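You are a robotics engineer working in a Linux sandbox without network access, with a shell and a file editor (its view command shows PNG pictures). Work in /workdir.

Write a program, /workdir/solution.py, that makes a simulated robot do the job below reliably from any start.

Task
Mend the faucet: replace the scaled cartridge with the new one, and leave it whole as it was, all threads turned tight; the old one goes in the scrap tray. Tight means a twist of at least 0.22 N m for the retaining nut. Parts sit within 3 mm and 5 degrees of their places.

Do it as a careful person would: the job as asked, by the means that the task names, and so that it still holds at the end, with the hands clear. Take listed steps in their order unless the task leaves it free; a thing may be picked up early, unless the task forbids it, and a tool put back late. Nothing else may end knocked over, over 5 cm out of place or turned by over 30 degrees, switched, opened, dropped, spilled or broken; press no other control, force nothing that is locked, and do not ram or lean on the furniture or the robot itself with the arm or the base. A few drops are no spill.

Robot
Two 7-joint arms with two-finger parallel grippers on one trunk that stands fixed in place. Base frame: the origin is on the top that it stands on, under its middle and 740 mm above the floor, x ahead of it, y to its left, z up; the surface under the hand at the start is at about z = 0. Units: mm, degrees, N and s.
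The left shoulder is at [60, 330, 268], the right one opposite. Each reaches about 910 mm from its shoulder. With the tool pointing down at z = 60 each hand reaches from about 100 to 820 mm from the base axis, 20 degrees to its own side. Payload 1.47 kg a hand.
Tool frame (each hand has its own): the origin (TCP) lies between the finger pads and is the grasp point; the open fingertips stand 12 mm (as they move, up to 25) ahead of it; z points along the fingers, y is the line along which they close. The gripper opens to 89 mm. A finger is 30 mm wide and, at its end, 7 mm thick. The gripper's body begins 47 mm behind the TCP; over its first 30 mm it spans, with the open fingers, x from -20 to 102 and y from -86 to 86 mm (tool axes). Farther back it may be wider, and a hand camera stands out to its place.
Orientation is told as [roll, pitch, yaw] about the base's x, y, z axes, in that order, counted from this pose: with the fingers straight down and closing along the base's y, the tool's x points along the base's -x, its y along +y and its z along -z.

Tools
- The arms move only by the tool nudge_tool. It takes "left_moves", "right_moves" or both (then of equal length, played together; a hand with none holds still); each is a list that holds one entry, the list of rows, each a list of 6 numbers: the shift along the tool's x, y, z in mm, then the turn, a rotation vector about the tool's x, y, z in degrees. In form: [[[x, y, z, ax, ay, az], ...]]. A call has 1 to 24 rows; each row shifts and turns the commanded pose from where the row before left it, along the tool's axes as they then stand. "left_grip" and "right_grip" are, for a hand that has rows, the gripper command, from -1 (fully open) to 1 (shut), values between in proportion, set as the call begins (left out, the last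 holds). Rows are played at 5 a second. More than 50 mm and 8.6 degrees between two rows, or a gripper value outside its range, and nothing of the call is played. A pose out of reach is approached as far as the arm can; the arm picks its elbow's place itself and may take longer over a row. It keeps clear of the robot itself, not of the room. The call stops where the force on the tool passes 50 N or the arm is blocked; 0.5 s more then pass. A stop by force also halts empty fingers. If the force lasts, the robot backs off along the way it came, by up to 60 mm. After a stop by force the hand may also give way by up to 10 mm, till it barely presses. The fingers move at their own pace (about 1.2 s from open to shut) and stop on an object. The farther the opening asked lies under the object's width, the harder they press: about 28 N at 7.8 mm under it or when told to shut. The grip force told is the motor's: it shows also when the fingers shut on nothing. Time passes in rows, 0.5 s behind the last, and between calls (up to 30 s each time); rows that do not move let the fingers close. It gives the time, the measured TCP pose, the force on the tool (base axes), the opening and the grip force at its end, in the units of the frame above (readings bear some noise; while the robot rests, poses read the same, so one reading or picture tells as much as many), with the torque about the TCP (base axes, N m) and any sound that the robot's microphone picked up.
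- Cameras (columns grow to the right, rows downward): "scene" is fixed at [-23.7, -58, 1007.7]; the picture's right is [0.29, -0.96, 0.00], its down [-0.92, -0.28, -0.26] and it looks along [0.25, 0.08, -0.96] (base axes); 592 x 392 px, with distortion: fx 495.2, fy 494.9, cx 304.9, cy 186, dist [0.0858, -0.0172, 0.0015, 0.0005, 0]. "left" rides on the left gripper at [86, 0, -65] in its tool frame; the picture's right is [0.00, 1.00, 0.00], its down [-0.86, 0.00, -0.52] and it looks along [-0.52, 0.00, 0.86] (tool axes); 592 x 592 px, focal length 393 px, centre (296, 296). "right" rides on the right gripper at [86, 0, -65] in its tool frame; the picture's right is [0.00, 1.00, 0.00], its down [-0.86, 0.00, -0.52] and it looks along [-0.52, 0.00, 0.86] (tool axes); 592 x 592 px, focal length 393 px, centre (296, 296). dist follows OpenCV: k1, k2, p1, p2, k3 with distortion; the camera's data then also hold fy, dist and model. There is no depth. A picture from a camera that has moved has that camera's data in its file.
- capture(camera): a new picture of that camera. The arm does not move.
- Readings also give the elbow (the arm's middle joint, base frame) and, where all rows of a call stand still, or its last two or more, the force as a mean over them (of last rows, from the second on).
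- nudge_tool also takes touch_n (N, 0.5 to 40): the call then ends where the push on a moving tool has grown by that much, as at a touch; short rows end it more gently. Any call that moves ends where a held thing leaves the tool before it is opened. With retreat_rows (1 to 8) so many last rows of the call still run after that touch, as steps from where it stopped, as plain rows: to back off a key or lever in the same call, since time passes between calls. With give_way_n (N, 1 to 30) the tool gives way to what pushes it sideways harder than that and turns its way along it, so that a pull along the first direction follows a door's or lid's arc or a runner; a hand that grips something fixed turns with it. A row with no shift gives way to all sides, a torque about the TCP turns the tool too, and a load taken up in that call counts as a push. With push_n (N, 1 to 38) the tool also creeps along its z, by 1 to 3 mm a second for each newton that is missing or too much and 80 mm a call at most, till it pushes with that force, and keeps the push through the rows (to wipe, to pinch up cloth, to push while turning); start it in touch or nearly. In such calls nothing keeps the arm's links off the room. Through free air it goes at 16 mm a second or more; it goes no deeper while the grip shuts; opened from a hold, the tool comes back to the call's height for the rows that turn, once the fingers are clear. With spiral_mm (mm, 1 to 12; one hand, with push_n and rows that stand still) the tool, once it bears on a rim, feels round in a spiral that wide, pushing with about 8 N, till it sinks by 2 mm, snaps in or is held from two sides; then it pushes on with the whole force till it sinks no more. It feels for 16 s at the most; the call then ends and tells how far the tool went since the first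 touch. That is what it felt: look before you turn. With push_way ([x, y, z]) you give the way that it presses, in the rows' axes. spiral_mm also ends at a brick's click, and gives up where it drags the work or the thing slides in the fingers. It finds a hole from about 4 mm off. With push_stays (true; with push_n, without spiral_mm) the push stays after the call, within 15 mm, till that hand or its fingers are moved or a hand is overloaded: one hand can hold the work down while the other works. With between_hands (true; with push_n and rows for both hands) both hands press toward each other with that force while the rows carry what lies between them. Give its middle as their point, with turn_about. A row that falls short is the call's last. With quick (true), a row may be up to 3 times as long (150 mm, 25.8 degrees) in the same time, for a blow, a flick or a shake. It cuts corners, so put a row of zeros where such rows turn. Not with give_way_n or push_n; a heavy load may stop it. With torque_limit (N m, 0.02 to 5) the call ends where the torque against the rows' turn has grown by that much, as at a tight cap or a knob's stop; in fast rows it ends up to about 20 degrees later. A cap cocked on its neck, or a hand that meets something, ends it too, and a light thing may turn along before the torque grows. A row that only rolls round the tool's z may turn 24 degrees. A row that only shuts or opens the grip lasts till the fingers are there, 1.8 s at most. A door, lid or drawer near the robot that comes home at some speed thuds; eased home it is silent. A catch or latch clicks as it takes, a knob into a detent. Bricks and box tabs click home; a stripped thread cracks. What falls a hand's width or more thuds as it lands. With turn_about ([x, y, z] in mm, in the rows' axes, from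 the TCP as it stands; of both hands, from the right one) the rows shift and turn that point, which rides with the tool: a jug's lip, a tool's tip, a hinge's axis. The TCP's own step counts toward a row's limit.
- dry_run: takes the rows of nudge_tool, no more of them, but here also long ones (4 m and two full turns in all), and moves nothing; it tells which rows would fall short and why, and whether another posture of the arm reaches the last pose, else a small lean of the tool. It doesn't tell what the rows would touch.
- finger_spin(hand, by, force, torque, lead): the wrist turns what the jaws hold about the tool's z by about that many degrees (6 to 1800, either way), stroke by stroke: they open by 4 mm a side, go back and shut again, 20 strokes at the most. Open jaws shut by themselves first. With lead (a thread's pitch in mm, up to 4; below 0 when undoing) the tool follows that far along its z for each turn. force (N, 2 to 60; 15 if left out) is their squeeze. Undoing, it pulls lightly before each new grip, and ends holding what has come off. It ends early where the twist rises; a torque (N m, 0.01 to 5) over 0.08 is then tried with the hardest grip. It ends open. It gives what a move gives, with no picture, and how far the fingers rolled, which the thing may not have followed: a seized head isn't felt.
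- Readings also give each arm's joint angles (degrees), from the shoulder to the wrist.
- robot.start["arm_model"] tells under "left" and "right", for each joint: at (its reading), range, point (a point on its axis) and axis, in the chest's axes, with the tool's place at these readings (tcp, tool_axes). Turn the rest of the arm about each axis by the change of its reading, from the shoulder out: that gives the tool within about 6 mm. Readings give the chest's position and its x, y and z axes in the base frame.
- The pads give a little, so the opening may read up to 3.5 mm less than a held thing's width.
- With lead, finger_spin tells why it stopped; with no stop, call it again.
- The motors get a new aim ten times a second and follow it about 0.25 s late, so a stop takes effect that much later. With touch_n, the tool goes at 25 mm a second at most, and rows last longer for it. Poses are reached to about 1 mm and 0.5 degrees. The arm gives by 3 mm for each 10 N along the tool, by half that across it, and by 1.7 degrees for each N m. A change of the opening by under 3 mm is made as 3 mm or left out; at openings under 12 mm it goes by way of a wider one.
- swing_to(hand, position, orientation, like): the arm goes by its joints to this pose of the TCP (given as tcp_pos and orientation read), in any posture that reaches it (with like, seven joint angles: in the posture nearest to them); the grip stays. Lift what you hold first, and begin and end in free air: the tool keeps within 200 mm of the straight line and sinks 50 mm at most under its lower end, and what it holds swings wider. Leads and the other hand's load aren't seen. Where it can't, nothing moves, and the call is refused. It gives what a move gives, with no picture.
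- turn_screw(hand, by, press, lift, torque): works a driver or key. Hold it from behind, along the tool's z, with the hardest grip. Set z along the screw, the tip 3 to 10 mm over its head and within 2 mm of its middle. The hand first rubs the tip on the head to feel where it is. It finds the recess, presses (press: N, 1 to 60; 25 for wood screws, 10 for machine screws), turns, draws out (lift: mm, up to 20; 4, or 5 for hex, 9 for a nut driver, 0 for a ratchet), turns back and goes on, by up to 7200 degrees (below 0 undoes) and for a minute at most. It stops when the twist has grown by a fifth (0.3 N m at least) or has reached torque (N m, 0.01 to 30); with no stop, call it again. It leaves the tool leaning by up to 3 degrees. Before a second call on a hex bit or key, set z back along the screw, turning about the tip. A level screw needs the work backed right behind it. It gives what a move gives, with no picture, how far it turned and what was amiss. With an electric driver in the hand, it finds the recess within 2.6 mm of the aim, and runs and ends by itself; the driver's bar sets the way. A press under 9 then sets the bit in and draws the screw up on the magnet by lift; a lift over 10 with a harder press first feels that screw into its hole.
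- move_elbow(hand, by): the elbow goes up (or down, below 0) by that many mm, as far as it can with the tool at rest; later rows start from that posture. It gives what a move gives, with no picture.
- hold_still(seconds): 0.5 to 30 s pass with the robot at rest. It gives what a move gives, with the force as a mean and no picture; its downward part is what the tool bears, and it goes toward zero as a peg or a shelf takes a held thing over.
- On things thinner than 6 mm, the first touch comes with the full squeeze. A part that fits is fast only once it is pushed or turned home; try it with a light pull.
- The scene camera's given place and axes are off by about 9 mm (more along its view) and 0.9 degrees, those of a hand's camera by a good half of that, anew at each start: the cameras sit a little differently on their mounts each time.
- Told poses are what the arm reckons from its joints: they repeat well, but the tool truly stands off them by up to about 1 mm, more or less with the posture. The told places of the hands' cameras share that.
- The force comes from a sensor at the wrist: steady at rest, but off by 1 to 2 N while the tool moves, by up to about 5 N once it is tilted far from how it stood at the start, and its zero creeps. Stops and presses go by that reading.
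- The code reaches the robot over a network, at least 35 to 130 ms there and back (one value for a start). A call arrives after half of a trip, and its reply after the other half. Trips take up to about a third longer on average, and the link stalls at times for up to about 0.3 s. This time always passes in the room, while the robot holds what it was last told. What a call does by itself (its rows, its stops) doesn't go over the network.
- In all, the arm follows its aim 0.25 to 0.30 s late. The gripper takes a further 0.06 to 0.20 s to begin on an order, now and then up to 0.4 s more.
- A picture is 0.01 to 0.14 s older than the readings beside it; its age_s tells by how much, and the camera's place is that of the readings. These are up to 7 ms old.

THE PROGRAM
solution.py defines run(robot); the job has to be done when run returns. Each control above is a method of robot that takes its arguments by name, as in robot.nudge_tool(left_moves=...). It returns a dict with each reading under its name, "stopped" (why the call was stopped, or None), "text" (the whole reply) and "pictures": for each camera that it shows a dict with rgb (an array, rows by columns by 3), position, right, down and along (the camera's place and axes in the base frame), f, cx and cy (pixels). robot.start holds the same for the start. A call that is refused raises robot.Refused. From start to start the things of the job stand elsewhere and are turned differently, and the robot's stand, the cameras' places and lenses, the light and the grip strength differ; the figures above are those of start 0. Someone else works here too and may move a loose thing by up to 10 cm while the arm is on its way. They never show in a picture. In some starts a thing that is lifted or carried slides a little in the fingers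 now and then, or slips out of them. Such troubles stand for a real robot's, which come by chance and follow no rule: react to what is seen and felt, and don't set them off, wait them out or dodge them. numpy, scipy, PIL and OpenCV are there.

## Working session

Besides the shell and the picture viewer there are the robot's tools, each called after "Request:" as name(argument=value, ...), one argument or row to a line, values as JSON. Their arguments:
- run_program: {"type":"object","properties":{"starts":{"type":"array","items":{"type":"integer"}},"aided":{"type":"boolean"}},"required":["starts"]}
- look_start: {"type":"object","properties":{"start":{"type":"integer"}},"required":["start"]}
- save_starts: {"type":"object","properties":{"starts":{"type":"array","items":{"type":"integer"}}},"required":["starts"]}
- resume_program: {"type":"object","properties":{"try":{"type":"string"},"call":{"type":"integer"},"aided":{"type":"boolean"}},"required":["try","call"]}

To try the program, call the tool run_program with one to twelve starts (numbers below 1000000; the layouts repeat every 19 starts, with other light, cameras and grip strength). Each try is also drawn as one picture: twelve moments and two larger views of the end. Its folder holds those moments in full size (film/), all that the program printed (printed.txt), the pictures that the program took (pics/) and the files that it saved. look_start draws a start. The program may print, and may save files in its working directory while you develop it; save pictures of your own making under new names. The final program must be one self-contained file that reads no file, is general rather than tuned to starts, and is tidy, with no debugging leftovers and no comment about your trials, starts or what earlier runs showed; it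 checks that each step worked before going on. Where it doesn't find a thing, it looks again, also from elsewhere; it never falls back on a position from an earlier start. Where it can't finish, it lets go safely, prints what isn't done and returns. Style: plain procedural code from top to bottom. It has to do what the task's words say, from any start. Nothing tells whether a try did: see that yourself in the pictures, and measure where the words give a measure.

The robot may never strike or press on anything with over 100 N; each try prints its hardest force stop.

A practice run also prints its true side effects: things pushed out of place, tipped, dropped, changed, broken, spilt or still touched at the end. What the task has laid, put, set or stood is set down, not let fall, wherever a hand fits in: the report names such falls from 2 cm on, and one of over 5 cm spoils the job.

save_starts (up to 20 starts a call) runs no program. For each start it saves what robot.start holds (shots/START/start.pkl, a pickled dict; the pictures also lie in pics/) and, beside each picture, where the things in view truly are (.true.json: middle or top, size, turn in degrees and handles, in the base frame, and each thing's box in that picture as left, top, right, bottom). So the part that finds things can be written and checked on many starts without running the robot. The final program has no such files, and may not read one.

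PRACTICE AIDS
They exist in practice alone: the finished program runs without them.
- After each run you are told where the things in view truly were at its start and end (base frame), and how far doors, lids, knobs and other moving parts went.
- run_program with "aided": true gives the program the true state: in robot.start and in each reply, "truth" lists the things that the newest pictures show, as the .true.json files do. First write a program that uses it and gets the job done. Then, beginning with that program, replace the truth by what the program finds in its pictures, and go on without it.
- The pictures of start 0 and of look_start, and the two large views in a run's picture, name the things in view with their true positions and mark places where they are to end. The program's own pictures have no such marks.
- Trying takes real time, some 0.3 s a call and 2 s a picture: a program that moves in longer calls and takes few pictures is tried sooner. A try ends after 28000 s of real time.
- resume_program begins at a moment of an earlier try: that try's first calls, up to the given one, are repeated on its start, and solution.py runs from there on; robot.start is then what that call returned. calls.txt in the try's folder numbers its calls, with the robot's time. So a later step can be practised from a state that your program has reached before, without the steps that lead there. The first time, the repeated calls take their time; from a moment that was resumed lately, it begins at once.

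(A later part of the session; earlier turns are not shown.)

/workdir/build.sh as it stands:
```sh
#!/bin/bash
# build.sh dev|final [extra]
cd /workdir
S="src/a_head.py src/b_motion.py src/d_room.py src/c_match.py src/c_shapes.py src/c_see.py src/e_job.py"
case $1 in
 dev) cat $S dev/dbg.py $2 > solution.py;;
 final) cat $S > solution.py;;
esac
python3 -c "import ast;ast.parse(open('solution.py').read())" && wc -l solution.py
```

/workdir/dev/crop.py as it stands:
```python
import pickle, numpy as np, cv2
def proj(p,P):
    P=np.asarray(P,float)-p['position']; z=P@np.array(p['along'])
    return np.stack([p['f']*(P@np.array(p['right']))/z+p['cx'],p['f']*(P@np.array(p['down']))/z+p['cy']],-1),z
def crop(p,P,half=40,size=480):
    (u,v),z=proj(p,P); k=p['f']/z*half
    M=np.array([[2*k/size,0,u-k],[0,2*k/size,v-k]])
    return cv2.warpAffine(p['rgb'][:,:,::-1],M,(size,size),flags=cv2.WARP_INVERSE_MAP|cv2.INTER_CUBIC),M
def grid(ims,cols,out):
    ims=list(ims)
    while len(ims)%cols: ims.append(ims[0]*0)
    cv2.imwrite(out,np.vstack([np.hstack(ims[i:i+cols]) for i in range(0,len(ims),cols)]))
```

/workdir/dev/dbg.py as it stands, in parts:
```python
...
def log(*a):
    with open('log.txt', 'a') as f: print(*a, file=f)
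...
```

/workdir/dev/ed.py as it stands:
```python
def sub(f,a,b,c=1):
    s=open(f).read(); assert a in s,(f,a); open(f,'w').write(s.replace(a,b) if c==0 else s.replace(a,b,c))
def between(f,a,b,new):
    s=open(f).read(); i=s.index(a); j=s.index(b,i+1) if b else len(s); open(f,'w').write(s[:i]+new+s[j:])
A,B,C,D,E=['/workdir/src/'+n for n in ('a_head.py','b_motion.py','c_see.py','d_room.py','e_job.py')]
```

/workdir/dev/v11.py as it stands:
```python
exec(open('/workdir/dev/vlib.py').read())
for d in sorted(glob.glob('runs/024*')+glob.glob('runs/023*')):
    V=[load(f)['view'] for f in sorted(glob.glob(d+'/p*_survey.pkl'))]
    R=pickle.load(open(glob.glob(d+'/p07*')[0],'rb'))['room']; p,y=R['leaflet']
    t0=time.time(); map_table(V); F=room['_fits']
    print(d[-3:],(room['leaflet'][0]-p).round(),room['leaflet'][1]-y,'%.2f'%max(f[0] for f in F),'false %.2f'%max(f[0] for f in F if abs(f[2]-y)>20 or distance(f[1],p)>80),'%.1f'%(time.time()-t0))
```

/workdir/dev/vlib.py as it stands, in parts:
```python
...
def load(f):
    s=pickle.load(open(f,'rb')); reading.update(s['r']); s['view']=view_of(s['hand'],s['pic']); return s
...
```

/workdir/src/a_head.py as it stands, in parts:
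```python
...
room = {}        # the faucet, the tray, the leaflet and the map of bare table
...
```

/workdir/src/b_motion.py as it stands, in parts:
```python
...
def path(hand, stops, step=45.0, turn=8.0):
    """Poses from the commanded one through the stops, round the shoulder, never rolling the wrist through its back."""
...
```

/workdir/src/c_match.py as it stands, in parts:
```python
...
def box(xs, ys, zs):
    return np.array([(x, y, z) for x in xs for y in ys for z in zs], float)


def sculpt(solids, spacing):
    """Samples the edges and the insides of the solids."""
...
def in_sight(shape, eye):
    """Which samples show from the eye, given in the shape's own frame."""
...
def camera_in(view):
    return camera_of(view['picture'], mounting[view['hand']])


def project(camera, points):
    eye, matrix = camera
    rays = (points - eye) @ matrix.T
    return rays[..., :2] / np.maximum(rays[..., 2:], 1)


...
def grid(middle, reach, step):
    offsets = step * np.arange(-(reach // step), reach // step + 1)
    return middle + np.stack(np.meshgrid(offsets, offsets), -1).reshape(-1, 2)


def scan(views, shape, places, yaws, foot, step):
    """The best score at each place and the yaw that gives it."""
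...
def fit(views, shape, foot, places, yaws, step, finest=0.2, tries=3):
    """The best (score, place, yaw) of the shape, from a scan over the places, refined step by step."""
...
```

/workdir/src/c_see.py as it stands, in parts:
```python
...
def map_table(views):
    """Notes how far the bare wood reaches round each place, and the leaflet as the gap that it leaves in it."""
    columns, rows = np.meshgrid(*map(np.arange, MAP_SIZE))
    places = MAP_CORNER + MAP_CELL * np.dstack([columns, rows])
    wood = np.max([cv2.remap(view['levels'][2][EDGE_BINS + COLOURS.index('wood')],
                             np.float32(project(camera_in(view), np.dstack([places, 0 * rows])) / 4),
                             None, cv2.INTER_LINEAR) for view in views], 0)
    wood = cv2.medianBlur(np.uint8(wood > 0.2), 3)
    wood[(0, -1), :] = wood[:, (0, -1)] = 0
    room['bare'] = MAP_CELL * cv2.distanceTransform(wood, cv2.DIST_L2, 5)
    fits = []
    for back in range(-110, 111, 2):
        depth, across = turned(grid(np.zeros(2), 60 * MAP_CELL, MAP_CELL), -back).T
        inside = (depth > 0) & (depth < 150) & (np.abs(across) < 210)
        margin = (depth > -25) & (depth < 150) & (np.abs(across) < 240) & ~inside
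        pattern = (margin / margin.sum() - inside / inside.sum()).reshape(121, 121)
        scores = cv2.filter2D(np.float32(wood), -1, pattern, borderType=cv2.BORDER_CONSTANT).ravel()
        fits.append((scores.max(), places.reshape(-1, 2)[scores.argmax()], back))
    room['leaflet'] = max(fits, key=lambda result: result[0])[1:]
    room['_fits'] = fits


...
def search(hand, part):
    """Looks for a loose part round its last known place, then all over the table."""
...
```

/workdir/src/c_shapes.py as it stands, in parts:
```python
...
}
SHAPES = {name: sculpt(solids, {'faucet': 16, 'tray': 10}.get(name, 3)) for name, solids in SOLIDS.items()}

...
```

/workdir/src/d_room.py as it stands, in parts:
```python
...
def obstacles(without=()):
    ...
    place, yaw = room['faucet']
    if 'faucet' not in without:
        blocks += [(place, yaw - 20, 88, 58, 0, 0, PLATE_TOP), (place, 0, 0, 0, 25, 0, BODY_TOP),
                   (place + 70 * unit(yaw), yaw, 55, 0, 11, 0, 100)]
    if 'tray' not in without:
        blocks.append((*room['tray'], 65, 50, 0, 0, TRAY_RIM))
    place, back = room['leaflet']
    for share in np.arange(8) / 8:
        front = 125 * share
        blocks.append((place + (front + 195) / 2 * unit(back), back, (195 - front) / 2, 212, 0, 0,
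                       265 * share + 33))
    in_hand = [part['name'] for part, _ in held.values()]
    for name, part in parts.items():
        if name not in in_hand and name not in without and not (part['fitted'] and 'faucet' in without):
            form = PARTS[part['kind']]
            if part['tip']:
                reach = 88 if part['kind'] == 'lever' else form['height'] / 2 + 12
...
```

```bash
cd /workdir; python3 - <<'E'
import sys; sys.path.insert(0,'dev')
from ed import *
M='src/c_match.py'; SH='src/c_shapes.py'
sub(SH,"}\nSHAPES","    'leaflet': [(np.r_[box((0, 193), (-210, 210), [0]), box([125], (-210, 210), [265])], 'grey')],\n}\nSHAPES")
sub(SH,"'tray': 10}","'tray': 10, 'leaflet': 16}")
sub(C,"""    room['leaflet'] = max(fits, key=lambda result: result[0])[1:]
""","""    _, place, back = max(fits, key=lambda result: result[0])
    room['leaflet'] = fit(views, SHAPES['leaflet'], 0, grid(place, 42, 6), back + np.arange(-2, 3, 2), 6, finest=2)[1:]
""")
E
python3 dev/v11.py; sed -i "/_fits/d" src/c_see.py; ./build.sh dev
```

```text
114 [-0. -4.] 0.5 0.83 false 0.63 0.5
115 [-3. -0.] 0.5 0.80 false 0.64 0.4
116 [5. 0.] -0.5 0.72 false 0.56 0.5
117 [1. 2.] 0.0 0.73 false 0.60 0.5
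118 [-0. -9.] 0.5 0.83 false 0.60 0.5
121 [1. 0.] 0.0 0.79 false 0.59 0.5
122 [11. 19.] -0.5 0.76 false 0.62 0.5
124 [-47.  30.] 0.0 0.81 false 0.59 0.5
125 [ 3. -2.] -1.5 0.76 false 0.61 0.5
127 [ 2. -5.] 0.0 0.78 false 0.59 0.5
128 [15. 28.] 0.0 0.81 false 0.59 0.5
131 [ 5. -7.] 0.5 0.80 false 0.59 0.4
132 [-4. -7.] 0.0 0.81 false 0.62 0.5
1282 solution.py
```

```bash
cd /workdir; cat > dev/v10.py <<'E'
exec(open('/workdir/dev/vlib.py').read())
ims=[]
for d in sys.argv[1:]:
  V=[load(f)['view'] for f in sorted(glob.glob(d+'/p*_survey.pkl'))]
  R=pickle.load(open(glob.glob(d+'/p07*')[0],'rb'))['room']; sh=SHAPES['leaflet']; map_table(V)
  for v in V[:4]:
    im=v['picture']['rgb'][:,:,::-1].copy()
    for (p,y),col in ((R['leaflet'],(0,255,0)),(room['leaflet'],(0,0,255))):
        cam=camera_in(v); o=np.r_[p,0]; Rm=Rotation.from_euler('z',y,degrees=True).as_matrix(); m=in_sight(sh,(cam[0]-o)@Rm)&(sh['colour']<0)
        for q in project(cam,o+sh['points'][m]@Rm.T): cv2.circle(im,(int(q[0]),int(q[1])),2,col,-1)
    ims.append(cv2.resize(im,(450,450),interpolation=cv2.INTER_AREA))
CR.grid(ims,4,'dev/m.png')
E
python3 dev/v10.py runs/024_start124 runs/024_start122
```

```text
(no output)
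```

View /workdir/dev/m.png

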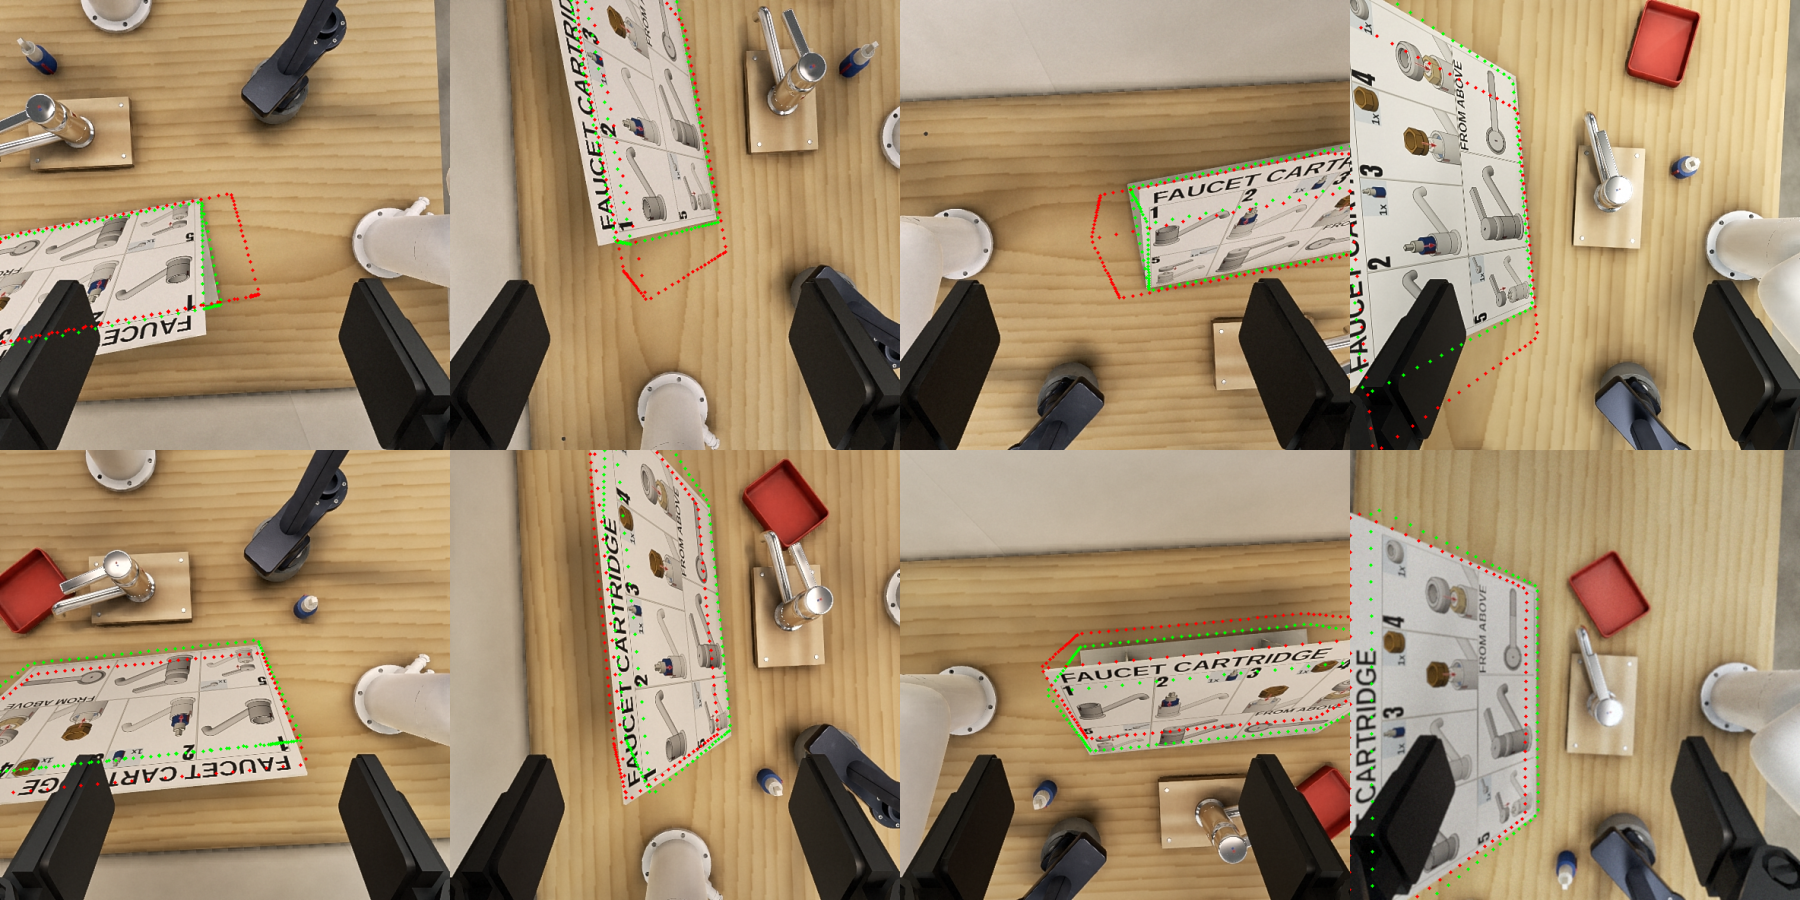

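```bash
cd /workdir; cat > dev/v12.py <<'E'
exec(open('/workdir/dev/vlib.py').read())
D=[]
for d in sorted(glob.glob('runs/024*'))[3:9]:
  V=[load(f)['view'] for f in sorted(glob.glob(d+'/p*_survey.pkl'))]
  D.append((V,pickle.load(open(glob.glob(d+'/p07*')[0],'rb'))['room']['leaflet']))
for top in range(125,185,5):
    row=[]
    for back in (150,170,193):
        sh=sculpt([(np.r_[box((0, back), (-210, 210), [0]), box([top], (-210, 210), [265])], 'grey')],16)
        row.append(np.mean([scan(V,sh,grid(p,4,2),[y],0,3)[0].max() for V,(p,y) in D]))
    print(top,np.round(row,3))
E
python3 dev/v12.py
```

```text
125 [0.215 0.211 0.21 ]
130 [0.209 0.209 0.207]
135 [0.216 0.215 0.212]
140 [0.227 0.226 0.225]
145 [0.245 0.244 0.243]
150 [0.25  0.25  0.249]
155 [0.246 0.247 0.246]
160 [0.237 0.239 0.236]
165 [0.234 0.235 0.231]
170 [0.225 0.224 0.221]
175 [0.221 0.221 0.217]
180 [0.217 0.217 0.213]
```

```bash
cd /workdir; sed -i "s/box(\[125\], (-210, 210), \[265\])/box([153], (-210, 210), [265])/" src/c_shapes.py; sed -i "s/front = 125 \* share/front = 145 * share/" src/d_room.py; sed -i "s/; F=room\['_fits'\]//; s/,'%.2f'%max(f\[0\] for f in F),'false.*>80)//" dev/v11.py; python3 dev/v11.py; ./build.sh dev
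```

```text
114 [ 7. -6.] 0.5 0.5
115 [6. 3.] 0.0 0.5
116 [ 0. -7.] -0.5 0.5
117 [1. 2.] -0.5 0.5
118 [-0. -9.] 0.0 0.5
121 [-0. -3.] 1.5 0.5
122 [-2.  1.] 0.0 0.5
124 [6. 0.] 0.0 0.5
125 [-3.  1.] -0.5 0.5
127 [-3. -7.] 0.5 0.5
128 [3. 3.] 0.0 0.5
131 [-1.  2.] 0.5 0.5
132 [-4. -7.] 0.0 0.5
1282 solution.py
```

Request:
run_program(
  starts=[114],
)

```text
start 114: the program ran to its end; ended at 572 s after 366 calls; force stops 0; side effects: none; picture: runs/025_start114/film.png
truly, at the start (base frame, mm): cartridge middle [229.0, 243.0, 37.0], turned -45.0 degrees; dome cover middle [203.0, 0.0, 97.0], turned -70.0 degrees; faucet lever middle [214.0, -32.0, 119.0], turned -70.0 degrees; faucet scrap top [253.0, -255.0, 4.0], turned -70.0 degrees; leaflet middle [531.0, 85.0, 133.0], turned -87.0 degrees; scrap tray middle [253.0, -255.0, 13.0], turned -70.0 degrees
truly, at the end (base frame, mm): dome cover middle [203.0, 0.0, 97.0], turned -69.0 degrees; faucet lever middle [214.0, -32.0, 119.0], turned -71.0 degrees; scaled cartridge middle [252.0, -252.0, 41.0], turned -83.0 degrees; faucet scrap top [253.0, -255.0, 4.0], turned -70.0 degrees
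The nut is turned with 0.36 N m.
The faucet is mended.
```

View /workdir/runs/025_start114/film.png

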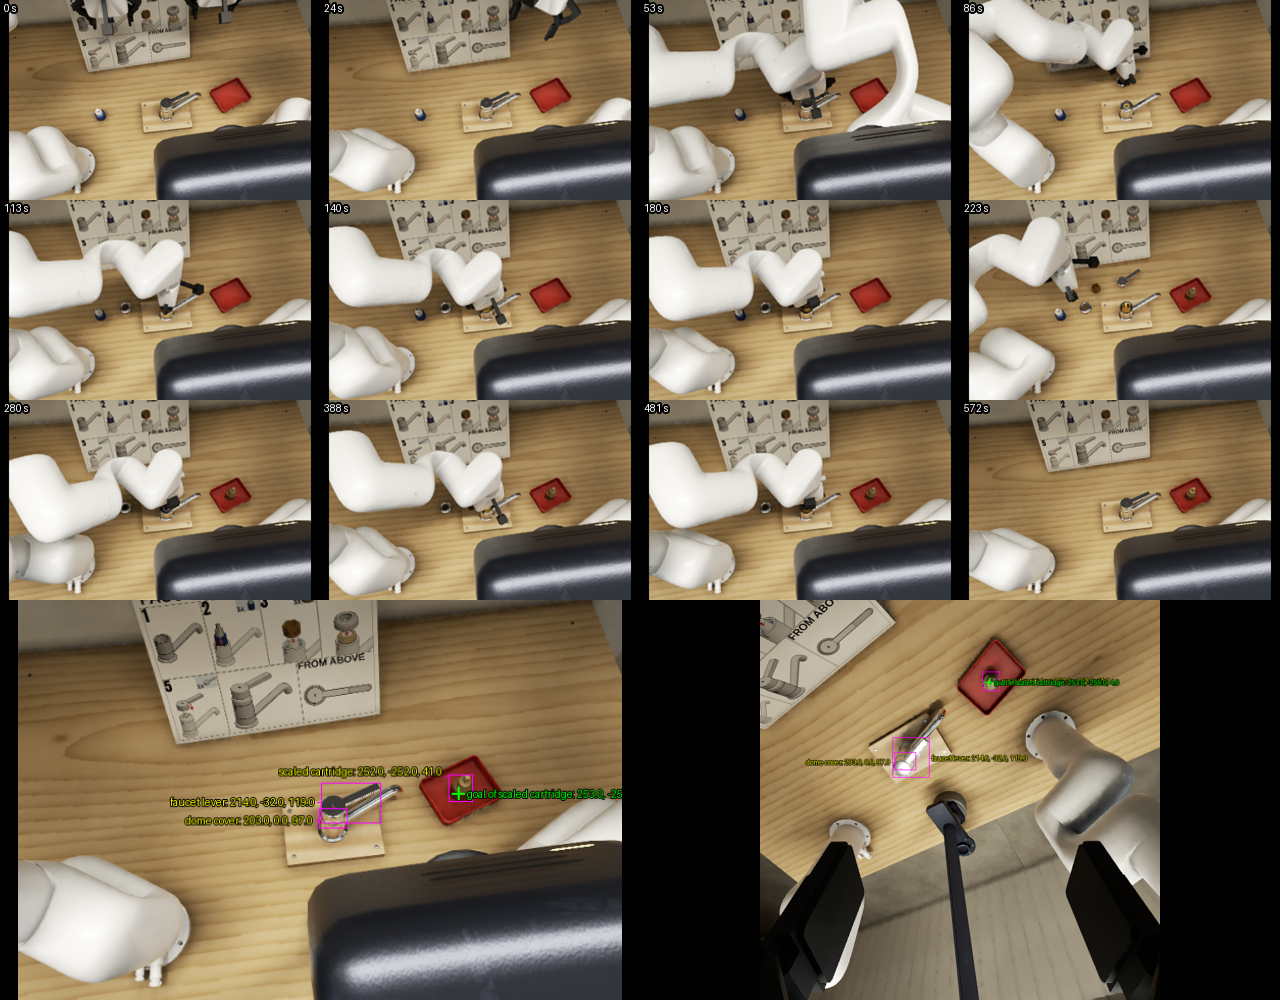

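```bash
cd /workdir; cat > dev/summ.py <<'E'
import sys,glob,re,os
for d in sorted(glob.glob(f'runs/{sys.argv[1]}_start*')):
    if not os.path.exists(d+'/log.txt'): continue
    L=open(d+'/log.txt').read().split('\n')
    out=[];last=None
    for l in L:
        m=re.match(r'\d+ t\d+ (\S+) ([lr]) \[(\S+), (\S+), (\S+)\]',l)
        if m:
            if last and 'bear_down' in last[0] and 'bear_down' not in m[1]: out.append(last[0].split('/')[-2][:2]+'%.0f'%last[1])
            last=(m[1],float(m[5])); h=m[2]
        elif '## grasp' in l: out.append(('' if 'True' in l else '!')+h.upper()+':'+re.search(r"\('(\w+)",l)[1])
        elif '## sight False' in l: out.append('UNSEEN')
        elif '## find ' in l: out.append('find'+('' if 'True' in l else '!'))
        elif '## find_key False' in l: out.append('nokey')
        elif 'heard' in l: out.append('*'+l.split()[-1][:2])
        elif 'spiral' in l and '>>' in l: out.append('SPIRAL')
        elif 'left the tool' in l: out.append('DROP')
        elif 'out of reach' in l: out.append('OOR')
    print(d.split('start')[1],int(d.split('start')[1])%19,' '.join(out))
E
python3 dev/summ.py 025; grep "##" runs/025_start114/log.txt | cut -c1-220
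```

```text
114 0 L:lever *po st28 *po L:dome st26 L:nut st37 L:old st84 find L:new in128 L:nut in120 pr127 L:dome in115 *sn pr131 L:lever in134 *sn pr156
   ## best_score 0.55    cpu 0.0
   ## best_score 0.69    cpu 0.0
   ## best_score 0.6    cpu 0.0
   ## survey   {'leaflet': ([437.5, 77.0], 2.0), 'faucet': ([205.8, -1.6], 289.5), 'tray': ([257.5, -248.8], 111.2)}  cpu 7.9
   ## calibrate True  {'leaflet': ([437.5, 77.0], 2.0), 'faucet': ([204.0, 0.1], 290.0), 'tray': ([257.5, -248.8], 111.2)} {'left': [-1.5, 7.7, -3.3, 0.3, 0.1, -0.5], 'right': [1.1, 3.9, 3.9, 0.3, 0.5, -0.6]} cpu 0.7
   ## sight True [('lever', [204.0, 0.1], 290, 107.0, 0)]   cpu 0.0
   ## grasp True [('lever', [204.0, 0.1], 290, 107.0, 0)]   cpu 0.0
   ## sight True [('dome', [204.0, 0.1], 290, 88.0, 0)]   cpu 0.0
   ## grasp True [('dome', [204.0, 0.1], 290, 88.0, 0)]   cpu 0.0
   ## sight True [('nut', [204.0, 0.1], 291, 80.0, 0)]   cpu 0.2
   ## grasp True [('nut', [204.0, 0.1], 291, 80.0, 0)]   cpu 0.0
   ## sight True [('old cartridge', [204.0, 0.1], 470, 46.0, 0)]   cpu 0.0
   ## grasp True [('old cartridge', [204.0, 0.1], 470, 46.0, 0)]   cpu 0.0
   ## best_score 0.38    cpu 0.0
   ## sight_tray   {'leaflet': ([437.5, 77.0], 2.0), 'faucet': ([204.0, 0.1], 290.0), 'tray': ([252.5, -251.9], 110.2)}  cpu 0.2
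   ## best_score 0.46    cpu 0.0
   ## find True [('new cartridge', [230.6, 242.3], 0, 0.0, 0)]   cpu 3.3
   ## find_key True [('new cartridge', [230.6, 242.3], 135, 0.0, 0)]   cpu 0.1
   ## find_key True [('new cartridge', [231.1, 242.9], 138, 0.0, 0)]   cpu 0.0
   ## sight True [('new cartridge', [231.1, 242.9], 138, 0.0, 0)]   cpu 0.2
   ## grasp True [('new cartridge', [231.1, 242.9], 138, 0.0, 0)]   cpu 0.0
   ## sight True [('nut', [327.5, 104.5], 11, 0.0, 0)]   cpu 0.1
   ## grasp True [('nut', [327.5, 104.5], 11, 0.0, 0)]   cpu 0.0
   ## sight True [('dome', [250.5, 150.5], 280, 0.0, 0)]   cpu 0.1
   ## grasp True [('dome', [250.5, 150.5], 280, 0.0, 0)]   cpu 0.0
   ## sight True [('lever', [340.6, 0.1], 300, 0.0, 0)]   cpu 0.2
   ## grasp True [('lever', [340.6, 0.1], 300, 0.0, 0)]   cpu 0.0
```

Request:
run_program(
  starts=[134,135,136,137,138,139,140,141,142,143,144,145],
  aided=true,
)

```text
start 134: the program ran to its end; ended at 565 s after 370 calls; force stops 0; side effects: none; picture: runs/026_start134/film.png
truly, at the start (base frame, mm): cartridge middle [18.0, 143.0, 37.0], turned 105.0 degrees; dome cover middle [203.0, 100.0, 97.0], turned -70.0 degrees; faucet lever middle [214.0, 69.0, 119.0], turned -70.0 degrees; faucet scrap top [216.0, -139.0, 4.0], turned -115.0 degrees; leaflet middle [501.0, 62.0, 133.0], turned -100.0 degrees; scrap tray middle [216.0, -139.0, 13.0], turned -115.0 degrees
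truly, at the end (base frame, mm): dome cover middle [203.0, 100.0, 97.0], turned -70.0 degrees; faucet lever middle [215.0, 69.0, 119.0], turned -69.0 degrees; scaled cartridge middle [223.0, -137.0, 41.0], turned -170.0 degrees; faucet scrap top [216.0, -139.0, 4.0], turned -115.0 degrees
The nut is turned with 0.47 N m.
The faucet is mended.

start 135: the program did not end by itself; ended at 78 s after 48 calls; force stops 0; side effects: faucet lever is still touched; picture: runs/026_start135/film.png
truly, at the start (base frame, mm): cartridge middle [202.0, 329.0, 37.0], turned 22.0 degrees; dome cover middle [285.0, 210.0, 97.0], turned -115.0 degrees; faucet lever middle [271.0, 180.0, 119.0], turned -115.0 degrees; faucet scrap top [68.0, 135.0, 4.0], turned -158.0 degrees; leaflet middle [499.0, 65.0, 133.0], turned -144.0 degrees
truly, at the end (base frame, mm): cartridge middle [202.0, 329.0, 37.0], turned 22.0 degrees; dome cover middle [285.0, 210.0, 97.0], turned -115.0 degrees; faucet lever middle [273.0, 188.0, 106.0], turned -118.0 degrees; scaled cartridge middle [285.0, 211.0, 83.0], turned -115.0 degrees; faucet scrap top [68.0, 135.0, 4.0], turned -158.0 degrees; leaflet middle [499.0, 65.0, 133.0], turned -144.0 degrees; scrap tray middle [68.0, 135.0, 13.0], turned -158.0 degrees

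start 136: the program did not end by itself; ended at 51 s after 36 calls; force stops 0; side effects: none; picture: runs/026_start136/film.png
truly, at the start (base frame, mm): cartridge middle [83.0, -133.0, 37.0], turned -65.0 degrees; dome cover middle [285.0, -210.0, 97.0], turned -25.0 degrees; faucet lever middle [315.0, -224.0, 119.0], turned -25.0 degrees; faucet scrap top [372.0, -443.0, 4.0], turned -9.0 degrees; leaflet middle [605.0, -34.0, 133.0], turned -41.0 degrees; scrap tray middle [372.0, -443.0, 13.0], turned -9.0 degrees
truly, at the end (base frame, mm): cartridge middle [83.0, -133.0, 37.0], turned -65.0 degrees; dome cover middle [285.0, -210.0, 97.0], turned -25.0 degrees; faucet lever middle [315.0, -224.0, 119.0], turned -25.0 degrees; faucet scrap top [372.0, -443.0, 4.0], turned -9.0 degrees; scrap tray middle [372.0, -443.0, 13.0], turned -9.0 degrees; leaflet middle [605.0, -34.0, 133.0], turned -41.0 degrees

start 137: the program ran to its end; ended at 566 s after 375 calls; force stops 0; side effects: none; picture: runs/026_start137/film.png
truly, at the start (base frame, mm): cartridge middle [147.0, 125.0, 37.0], turned 109.0 degrees; dome cover middle [253.0, -150.0, 97.0], turned -70.0 degrees; faucet lever middle [264.0, -182.0, 119.0], turned -70.0 degrees; leaflet middle [472.0, -172.0, 133.0], turned -86.0 degrees; scrap tray middle [191.0, -440.0, 13.0], turned -106.0 degrees
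truly, at the end (base frame, mm): cartridge middle [253.0, -149.0, 83.0], turned -70.0 degrees; dome cover middle [253.0, -150.0, 97.0], turned -75.0 degrees; faucet lever middle [268.0, -180.0, 119.0], turned -64.0 degrees; scaled cartridge middle [200.0, -473.0, 41.0], turned 140.0 degrees; faucet scrap top [191.0, -440.0, 4.0], turned -106.0 degrees
The nut is turned with 0.36 N m.
The faucet is mended.

start 138: the program ran to its end; ended at 542 s after 369 calls; force stops 0; side effects: none; picture: runs/026_start138/film.png
truly, at the start (base frame, mm): cartridge middle [213.0, 253.0, 37.0], turned 46.0 degrees; dome cover middle [203.0, 100.0, 97.0], turned -70.0 degrees; faucet lever middle [214.0, 68.0, 119.0], turned -70.0 degrees; faucet scrap top [138.0, -85.0, 4.0], turned -93.0 degrees; leaflet middle [505.0, 179.0, 133.0], turned -101.0 degrees
truly, at the end (base frame, mm): dome cover middle [203.0, 100.0, 97.0], turned -75.0 degrees; faucet lever middle [214.0, 68.0, 119.0], turned -70.0 degrees; scaled cartridge middle [144.0, -84.0, 41.0], turned -170.0 degrees; faucet scrap top [138.0, -85.0, 4.0], turned -93.0 degrees
The nut is turned with 0.50 N m.
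The faucet is mended.

start 139: the program did not end by itself; ended at 54 s after 37 calls; force stops 0; side effects: none; picture: runs/026_start139/film.png
truly, at the start (base frame, mm): cartridge middle [121.0, -156.0, 37.0], turned 85.0 degrees; dome cover middle [285.0, -210.0, 97.0], turned -25.0 degrees; faucet lever middle [315.0, -224.0, 119.0], turned -25.0 degrees; faucet scrap top [355.0, -416.0, 4.0], turned -39.0 degrees; scrap tray middle [355.0, -416.0, 13.0], turned -39.0 degrees; leaflet middle [492.0, 16.0, 133.0], turned -57.0 degrees
truly, at the end (base frame, mm): cartridge middle [121.0, -156.0, 37.0], turned 85.0 degrees; dome cover middle [285.0, -210.0, 97.0], turned -25.0 degrees; faucet lever middle [315.0, -224.0, 119.0], turned -25.0 degrees; faucet scrap top [355.0, -416.0, 4.0], turned -39.0 degrees; scrap tray middle [355.0, -416.0, 13.0], turned -39.0 degrees; leaflet middle [492.0, 16.0, 133.0], turned -57.0 degrees

start 140: the program ran to its end; ended at 158 s after 103 calls; force stops 0; side effects: none; picture: runs/026_start140/film.png
truly, at the start (base frame, mm): cartridge middle [96.0, -53.0, 37.0], turned 73.0 degrees; dome cover middle [214.0, -139.0, 97.0], turned -25.0 degrees; faucet lever middle [245.0, -153.0, 119.0], turned -25.0 degrees; faucet scrap top [377.0, -358.0, 4.0], turned -30.0 degrees; leaflet middle [443.0, -47.0, 133.0], turned -61.0 degrees; scrap tray middle [377.0, -358.0, 13.0], turned -30.0 degrees
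truly, at the end (base frame, mm): cartridge middle [96.0, -53.0, 37.0], turned 73.0 degrees; retaining nut middle [214.0, -139.0, 91.0], turned -25.0 degrees; dome cover middle [74.0, 96.0, 9.0], turned -8.0 degrees; faucet lever middle [185.0, 69.0, 12.0], turned 60.0 degrees; scaled cartridge middle [213.0, -139.0, 83.0], turned -25.0 degrees; faucet scrap top [377.0, -358.0, 4.0], turned -30.0 degrees
The dome slipped from the fingers.
Giving up: the right arm is held up on its way. Not done: take the dome cover off; unscrew the retaining nut; put the old cartridge into the tray; put the new cartridge in; screw the retaining nut tight; put the dome cover on; put the lever on

start 141: the program ran to its end; ended at 539 s after 368 calls; force stops 0; side effects: none; picture: runs/026_start141/film.png
truly, at the start (base frame, mm): cartridge middle [42.0, 103.0, 37.0], turned 54.0 degrees; dome cover middle [214.0, -139.0, 97.0], turned -25.0 degrees; faucet lever middle [245.0, -153.0, 119.0], turned -25.0 degrees; faucet scrap top [353.0, -282.0, 4.0], turned -10.0 degrees; leaflet middle [363.0, 20.0, 133.0], turned -42.0 degrees; scrap tray middle [353.0, -282.0, 13.0], turned -10.0 degrees
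truly, at the end (base frame, mm): cartridge middle [212.0, -139.0, 83.0], turned -26.0 degrees; dome cover middle [214.0, -139.0, 97.0], turned -25.0 degrees; faucet lever middle [245.0, -153.0, 119.0], turned -25.0 degrees; scaled cartridge middle [348.0, -282.0, 41.0], turned -71.0 degrees; faucet scrap top [353.0, -282.0, 4.0], turned -10.0 degrees
The nut is turned with 0.37 N m.
The faucet is mended.

start 142: the program ran to its end; ended at 518 s after 338 calls; force stops 0; side effects: none; picture: runs/026_start142/film.png
truly, at the start (base frame, mm): cartridge middle [160.0, -72.0, 37.0], turned 158.0 degrees; dome cover middle [285.0, -210.0, 97.0], turned -25.0 degrees; faucet lever middle [315.0, -224.0, 119.0], turned -25.0 degrees; faucet scrap top [387.0, -368.0, 4.0], turned -51.0 degrees; leaflet middle [540.0, -91.0, 133.0], turned -48.0 degrees; scrap tray middle [387.0, -368.0, 13.0], turned -51.0 degrees
truly, at the end (base frame, mm): cartridge middle [284.0, -209.0, 83.0], turned -25.0 degrees; dome cover middle [285.0, -210.0, 97.0], turned -25.0 degrees; faucet lever middle [316.0, -223.0, 119.0], turned -24.0 degrees; scaled cartridge middle [385.0, -362.0, 41.0], turned -90.0 degrees; faucet scrap top [387.0, -368.0, 4.0], turned -51.0 degrees
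The nut is turned with 0.42 N m.
The faucet is mended.

start 143: the program ran to its end; ended at 388 s after 247 calls; force stops 0; side effects: none; picture: runs/026_start143/film.png
truly, at the start (base frame, mm): cartridge middle [235.0, -342.0, 37.0], turned -104.0 degrees; dome cover middle [285.0, -210.0, 97.0], turned -25.0 degrees; faucet lever middle [315.0, -224.0, 119.0], turned -25.0 degrees; faucet scrap top [425.0, -464.0, 4.0], turned -58.0 degrees; leaflet middle [454.0, -28.0, 133.0], turned -37.0 degrees; scrap tray middle [425.0, -464.0, 13.0], turned -58.0 degrees
truly, at the end (base frame, mm): cartridge middle [235.0, -342.0, 37.0], turned -104.0 degrees; retaining nut middle [285.0, -210.0, 95.0], turned -27.0 degrees; dome cover middle [480.0, -284.0, 9.0], turned -40.0 degrees; faucet lever middle [195.0, -79.0, 12.0], turned 19.0 degrees; scaled cartridge middle [284.0, -210.0, 83.0], turned -31.0 degrees; faucet scrap top [425.0, -464.0, 4.0], turned -58.0 degrees
The nut slipped from the fingers.
Giving up: the retaining nut does not come off. Not done: unscrew the retaining nut; put the old cartridge into the tray; put the new cartridge in; screw the retaining nut tight; put the dome cover on; put the lever on

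start 144: the program ran to its end; ended at 98 s after 64 calls; force stops 0; side effects: none; picture: runs/026_start144/film.png
truly, at the start (base frame, mm): cartridge middle [79.0, 70.0, 37.0], turned 79.0 degrees; faucet lever middle [245.0, -153.0, 119.0], turned -25.0 degrees; faucet scrap top [397.0, -349.0, 4.0], turned -18.0 degrees; leaflet middle [367.0, 31.0, 133.0], turned -44.0 degrees; scrap tray middle [397.0, -349.0, 13.0], turned -18.0 degrees
truly, at the end (base frame, mm): cartridge middle [79.0, 70.0, 37.0], turned 79.0 degrees; retaining nut middle [214.0, -139.0, 91.0], turned -25.0 degrees; dome cover middle [214.0, -139.0, 97.0], turned -25.0 degrees; faucet lever middle [257.0, -92.0, 27.0], turned 178.0 degrees; scaled cartridge middle [213.0, -139.0, 83.0], turned -25.0 degrees
The lever slipped from the fingers.
Giving up: no hand can get at the lever. Not done: take the lever off; take the dome cover off; unscrew the retaining nut; put the old cartridge into the tray; put the new cartridge in; screw the retaining nut tight; put the dome cover on; put the lever on

start 145: the program ran to its end; ended at 604 s after 389 calls; force stops 0; side effects: none; picture: runs/026_start145/film.png
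truly, at the start (base frame, mm): cartridge middle [234.0, 259.0, 37.0], turned 58.0 degrees; dome cover middle [203.0, 100.0, 97.0], turned -70.0 degrees; faucet lever middle [214.0, 68.0, 119.0], turned -70.0 degrees; faucet scrap top [222.0, -186.0, 4.0], turned -121.0 degrees; leaflet middle [552.0, 48.0, 133.0], turned -86.0 degrees
truly, at the end (base frame, mm): dome cover middle [203.0, 100.0, 97.0], turned -69.0 degrees; faucet lever middle [215.0, 69.0, 119.0], turned -70.0 degrees; scaled cartridge middle [223.0, -182.0, 41.0], turned -80.0 degrees; faucet scrap top [222.0, -186.0, 4.0], turned -121.0 degrees
The nut is turned with 0.38 N m.
The faucet is mended.
```

```bash
cd /workdir; python3 dev/summ.py 026; for s in 135 136 139; do echo == $s; tail -n 5 runs/026_start$s/printed.txt; tail -n 5 runs/026_start$s/log.txt | cut -c1-250; tail -n 2 runs/026_start$s/calls.txt | cut -c1-200; done
```

```text
134 1 L:lever *po st27 *po L:dome st26 L:nut st36 L:old st86 find L:new in134 L:nut in123 pr127 L:dome in115 *sn pr131 DROP L:lever in135 *sn pr156
135 2 L:lever *po
136 3 
137 4 R:lever *po st27 *po R:dome st25 R:nut st37 R:old st85 find nokey R:new in130 R:nut in122 pr126 R:dome in114 *sn pr130 R:lever in134 *sn pr156
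138 5 L:lever *po st28 L:dome *po st25 L:nut st37 L:old st86 find nokey L:new in128 L:nut in123 pr127 L:dome in114 *sn pr131 L:lever in134 *sn pr156
139 6 
140 7 R:lever *po st27 *po R:dome DROP OOR OOR
141 8 R:lever *po st27 R:dome *po st26 R:nut st38 R:old st86 find R:new in130 R:nut in120 pr127 R:dome in115 *sn pr131 R:lever in134 *sn pr156
142 9 R:lever *po st28 *po R:dome st26 R:nut st37 R:old st86 find nokey R:new in133 R:nut in120 pr127 R:dome in115 *sn pr131 DROP R:lever in135 *sn pr156 DROP
143 10 R:lever *po st27 R:dome *po st25 R:nut DROP DROP R:nut le120
144 11 R:lever *po DROP find
145 12 L:lever *po st27 L:dome *po st27 L:nut st36 L:old st86 find L:new in127 L:nut in120 pr127 L:dome in120 pr140 DROP L:dome in114 pr142 DROP L:dome in113 *sn pr131 L:lever in135 *sn pr156
== 135
44 t68 grasp/set_jaws l [284.9, 210.2, 134.1] o [0.1, -0.3, -114.7] F [-0.3, -0.4, 0.5] Tz 0.0 w 41.6 q [-25, -58, 53, 162, 46, 70, 54] {'grip': 1.0}
   ## grasp True [('lever', [285.0, 211.0], 245, 107.0, 0)]   cpu 0.0
45 t70 lift l [284.5, 210.7, 141.7] o [0.1, -0.3, -114.7] F [-0.2, -0.2, -1.1] Tz 0.0 w 41.6 q [-25, -60, 52, 161, 46, 72, 54] 
   >> heard: pop
46 t71 lift l [284.9, 210.7, 162.9] o [-0.1, -0.3, -114.8] F [0.3, -0.6, -0.1] Tz 0.01 w 40.7 q [-25, -61, 48, 159, 42, 75, 55] 
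47 76.2 s dry_run
48 77.5 s dry_run
== 136
30    snap 8 centre_on_faucet 
32 t48 centre_on_faucet/travel r [282.2, -203.8, 184.6] o [-0.1, 0.1, 174.3] F [-0.1, -0.1, -0.2] Tz 0.0 w 88.7 q [37, -43, -7, 160, -6, 63, 40] 
33    snap 9 centre_on_faucet 
35 t51 centre_on_faucet/travel r [282.1, -203.6, 185.0] o [-0.1, 0.1, 104.6] F [0.0, 0.0, 0.0] Tz 0.0 w 88.7 q [23, -43, 6, 159, 4, 63, 100] 
36    snap 10 centre_on_faucet 
35 51.4 s nudge_tool
36 51.4 s capture
== 139
32 t50 centre_on_faucet/travel r [286.8, -199.8, 184.1] o [0.2, -0.1, 175.1] F [-0.2, -0.2, 0.2] Tz 0.0 w 88.9 q [35, -41, -4, 158, -3, 62, 38] 
33    snap 9 centre_on_faucet 
35 t53 centre_on_faucet/travel r [286.6, -199.7, 183.2] o [0.2, -0.1, 105.0] F [0.1, 0.3, -0.1] Tz 0.0 w 88.9 q [19, -41, 9, 159, 7, 62, 98] 
36    snap 10 centre_on_faucet 
   ## calibrate True  {'leaflet': ([409.0, -38.0], 32.5), 'faucet': ([285.8, -211.0], 335.2), 'tray': ([352.5, -415.0], 140.0)} {'left': [-1.4, -2.6, -10.1, -0.7, -0.1, 0.5], 'right': [-3.9, 6.4, 0.7, -0.3, -0.1, 0.3]} cpu 0.8
36 53.0 s capture
37 54.0 s dry_run
```

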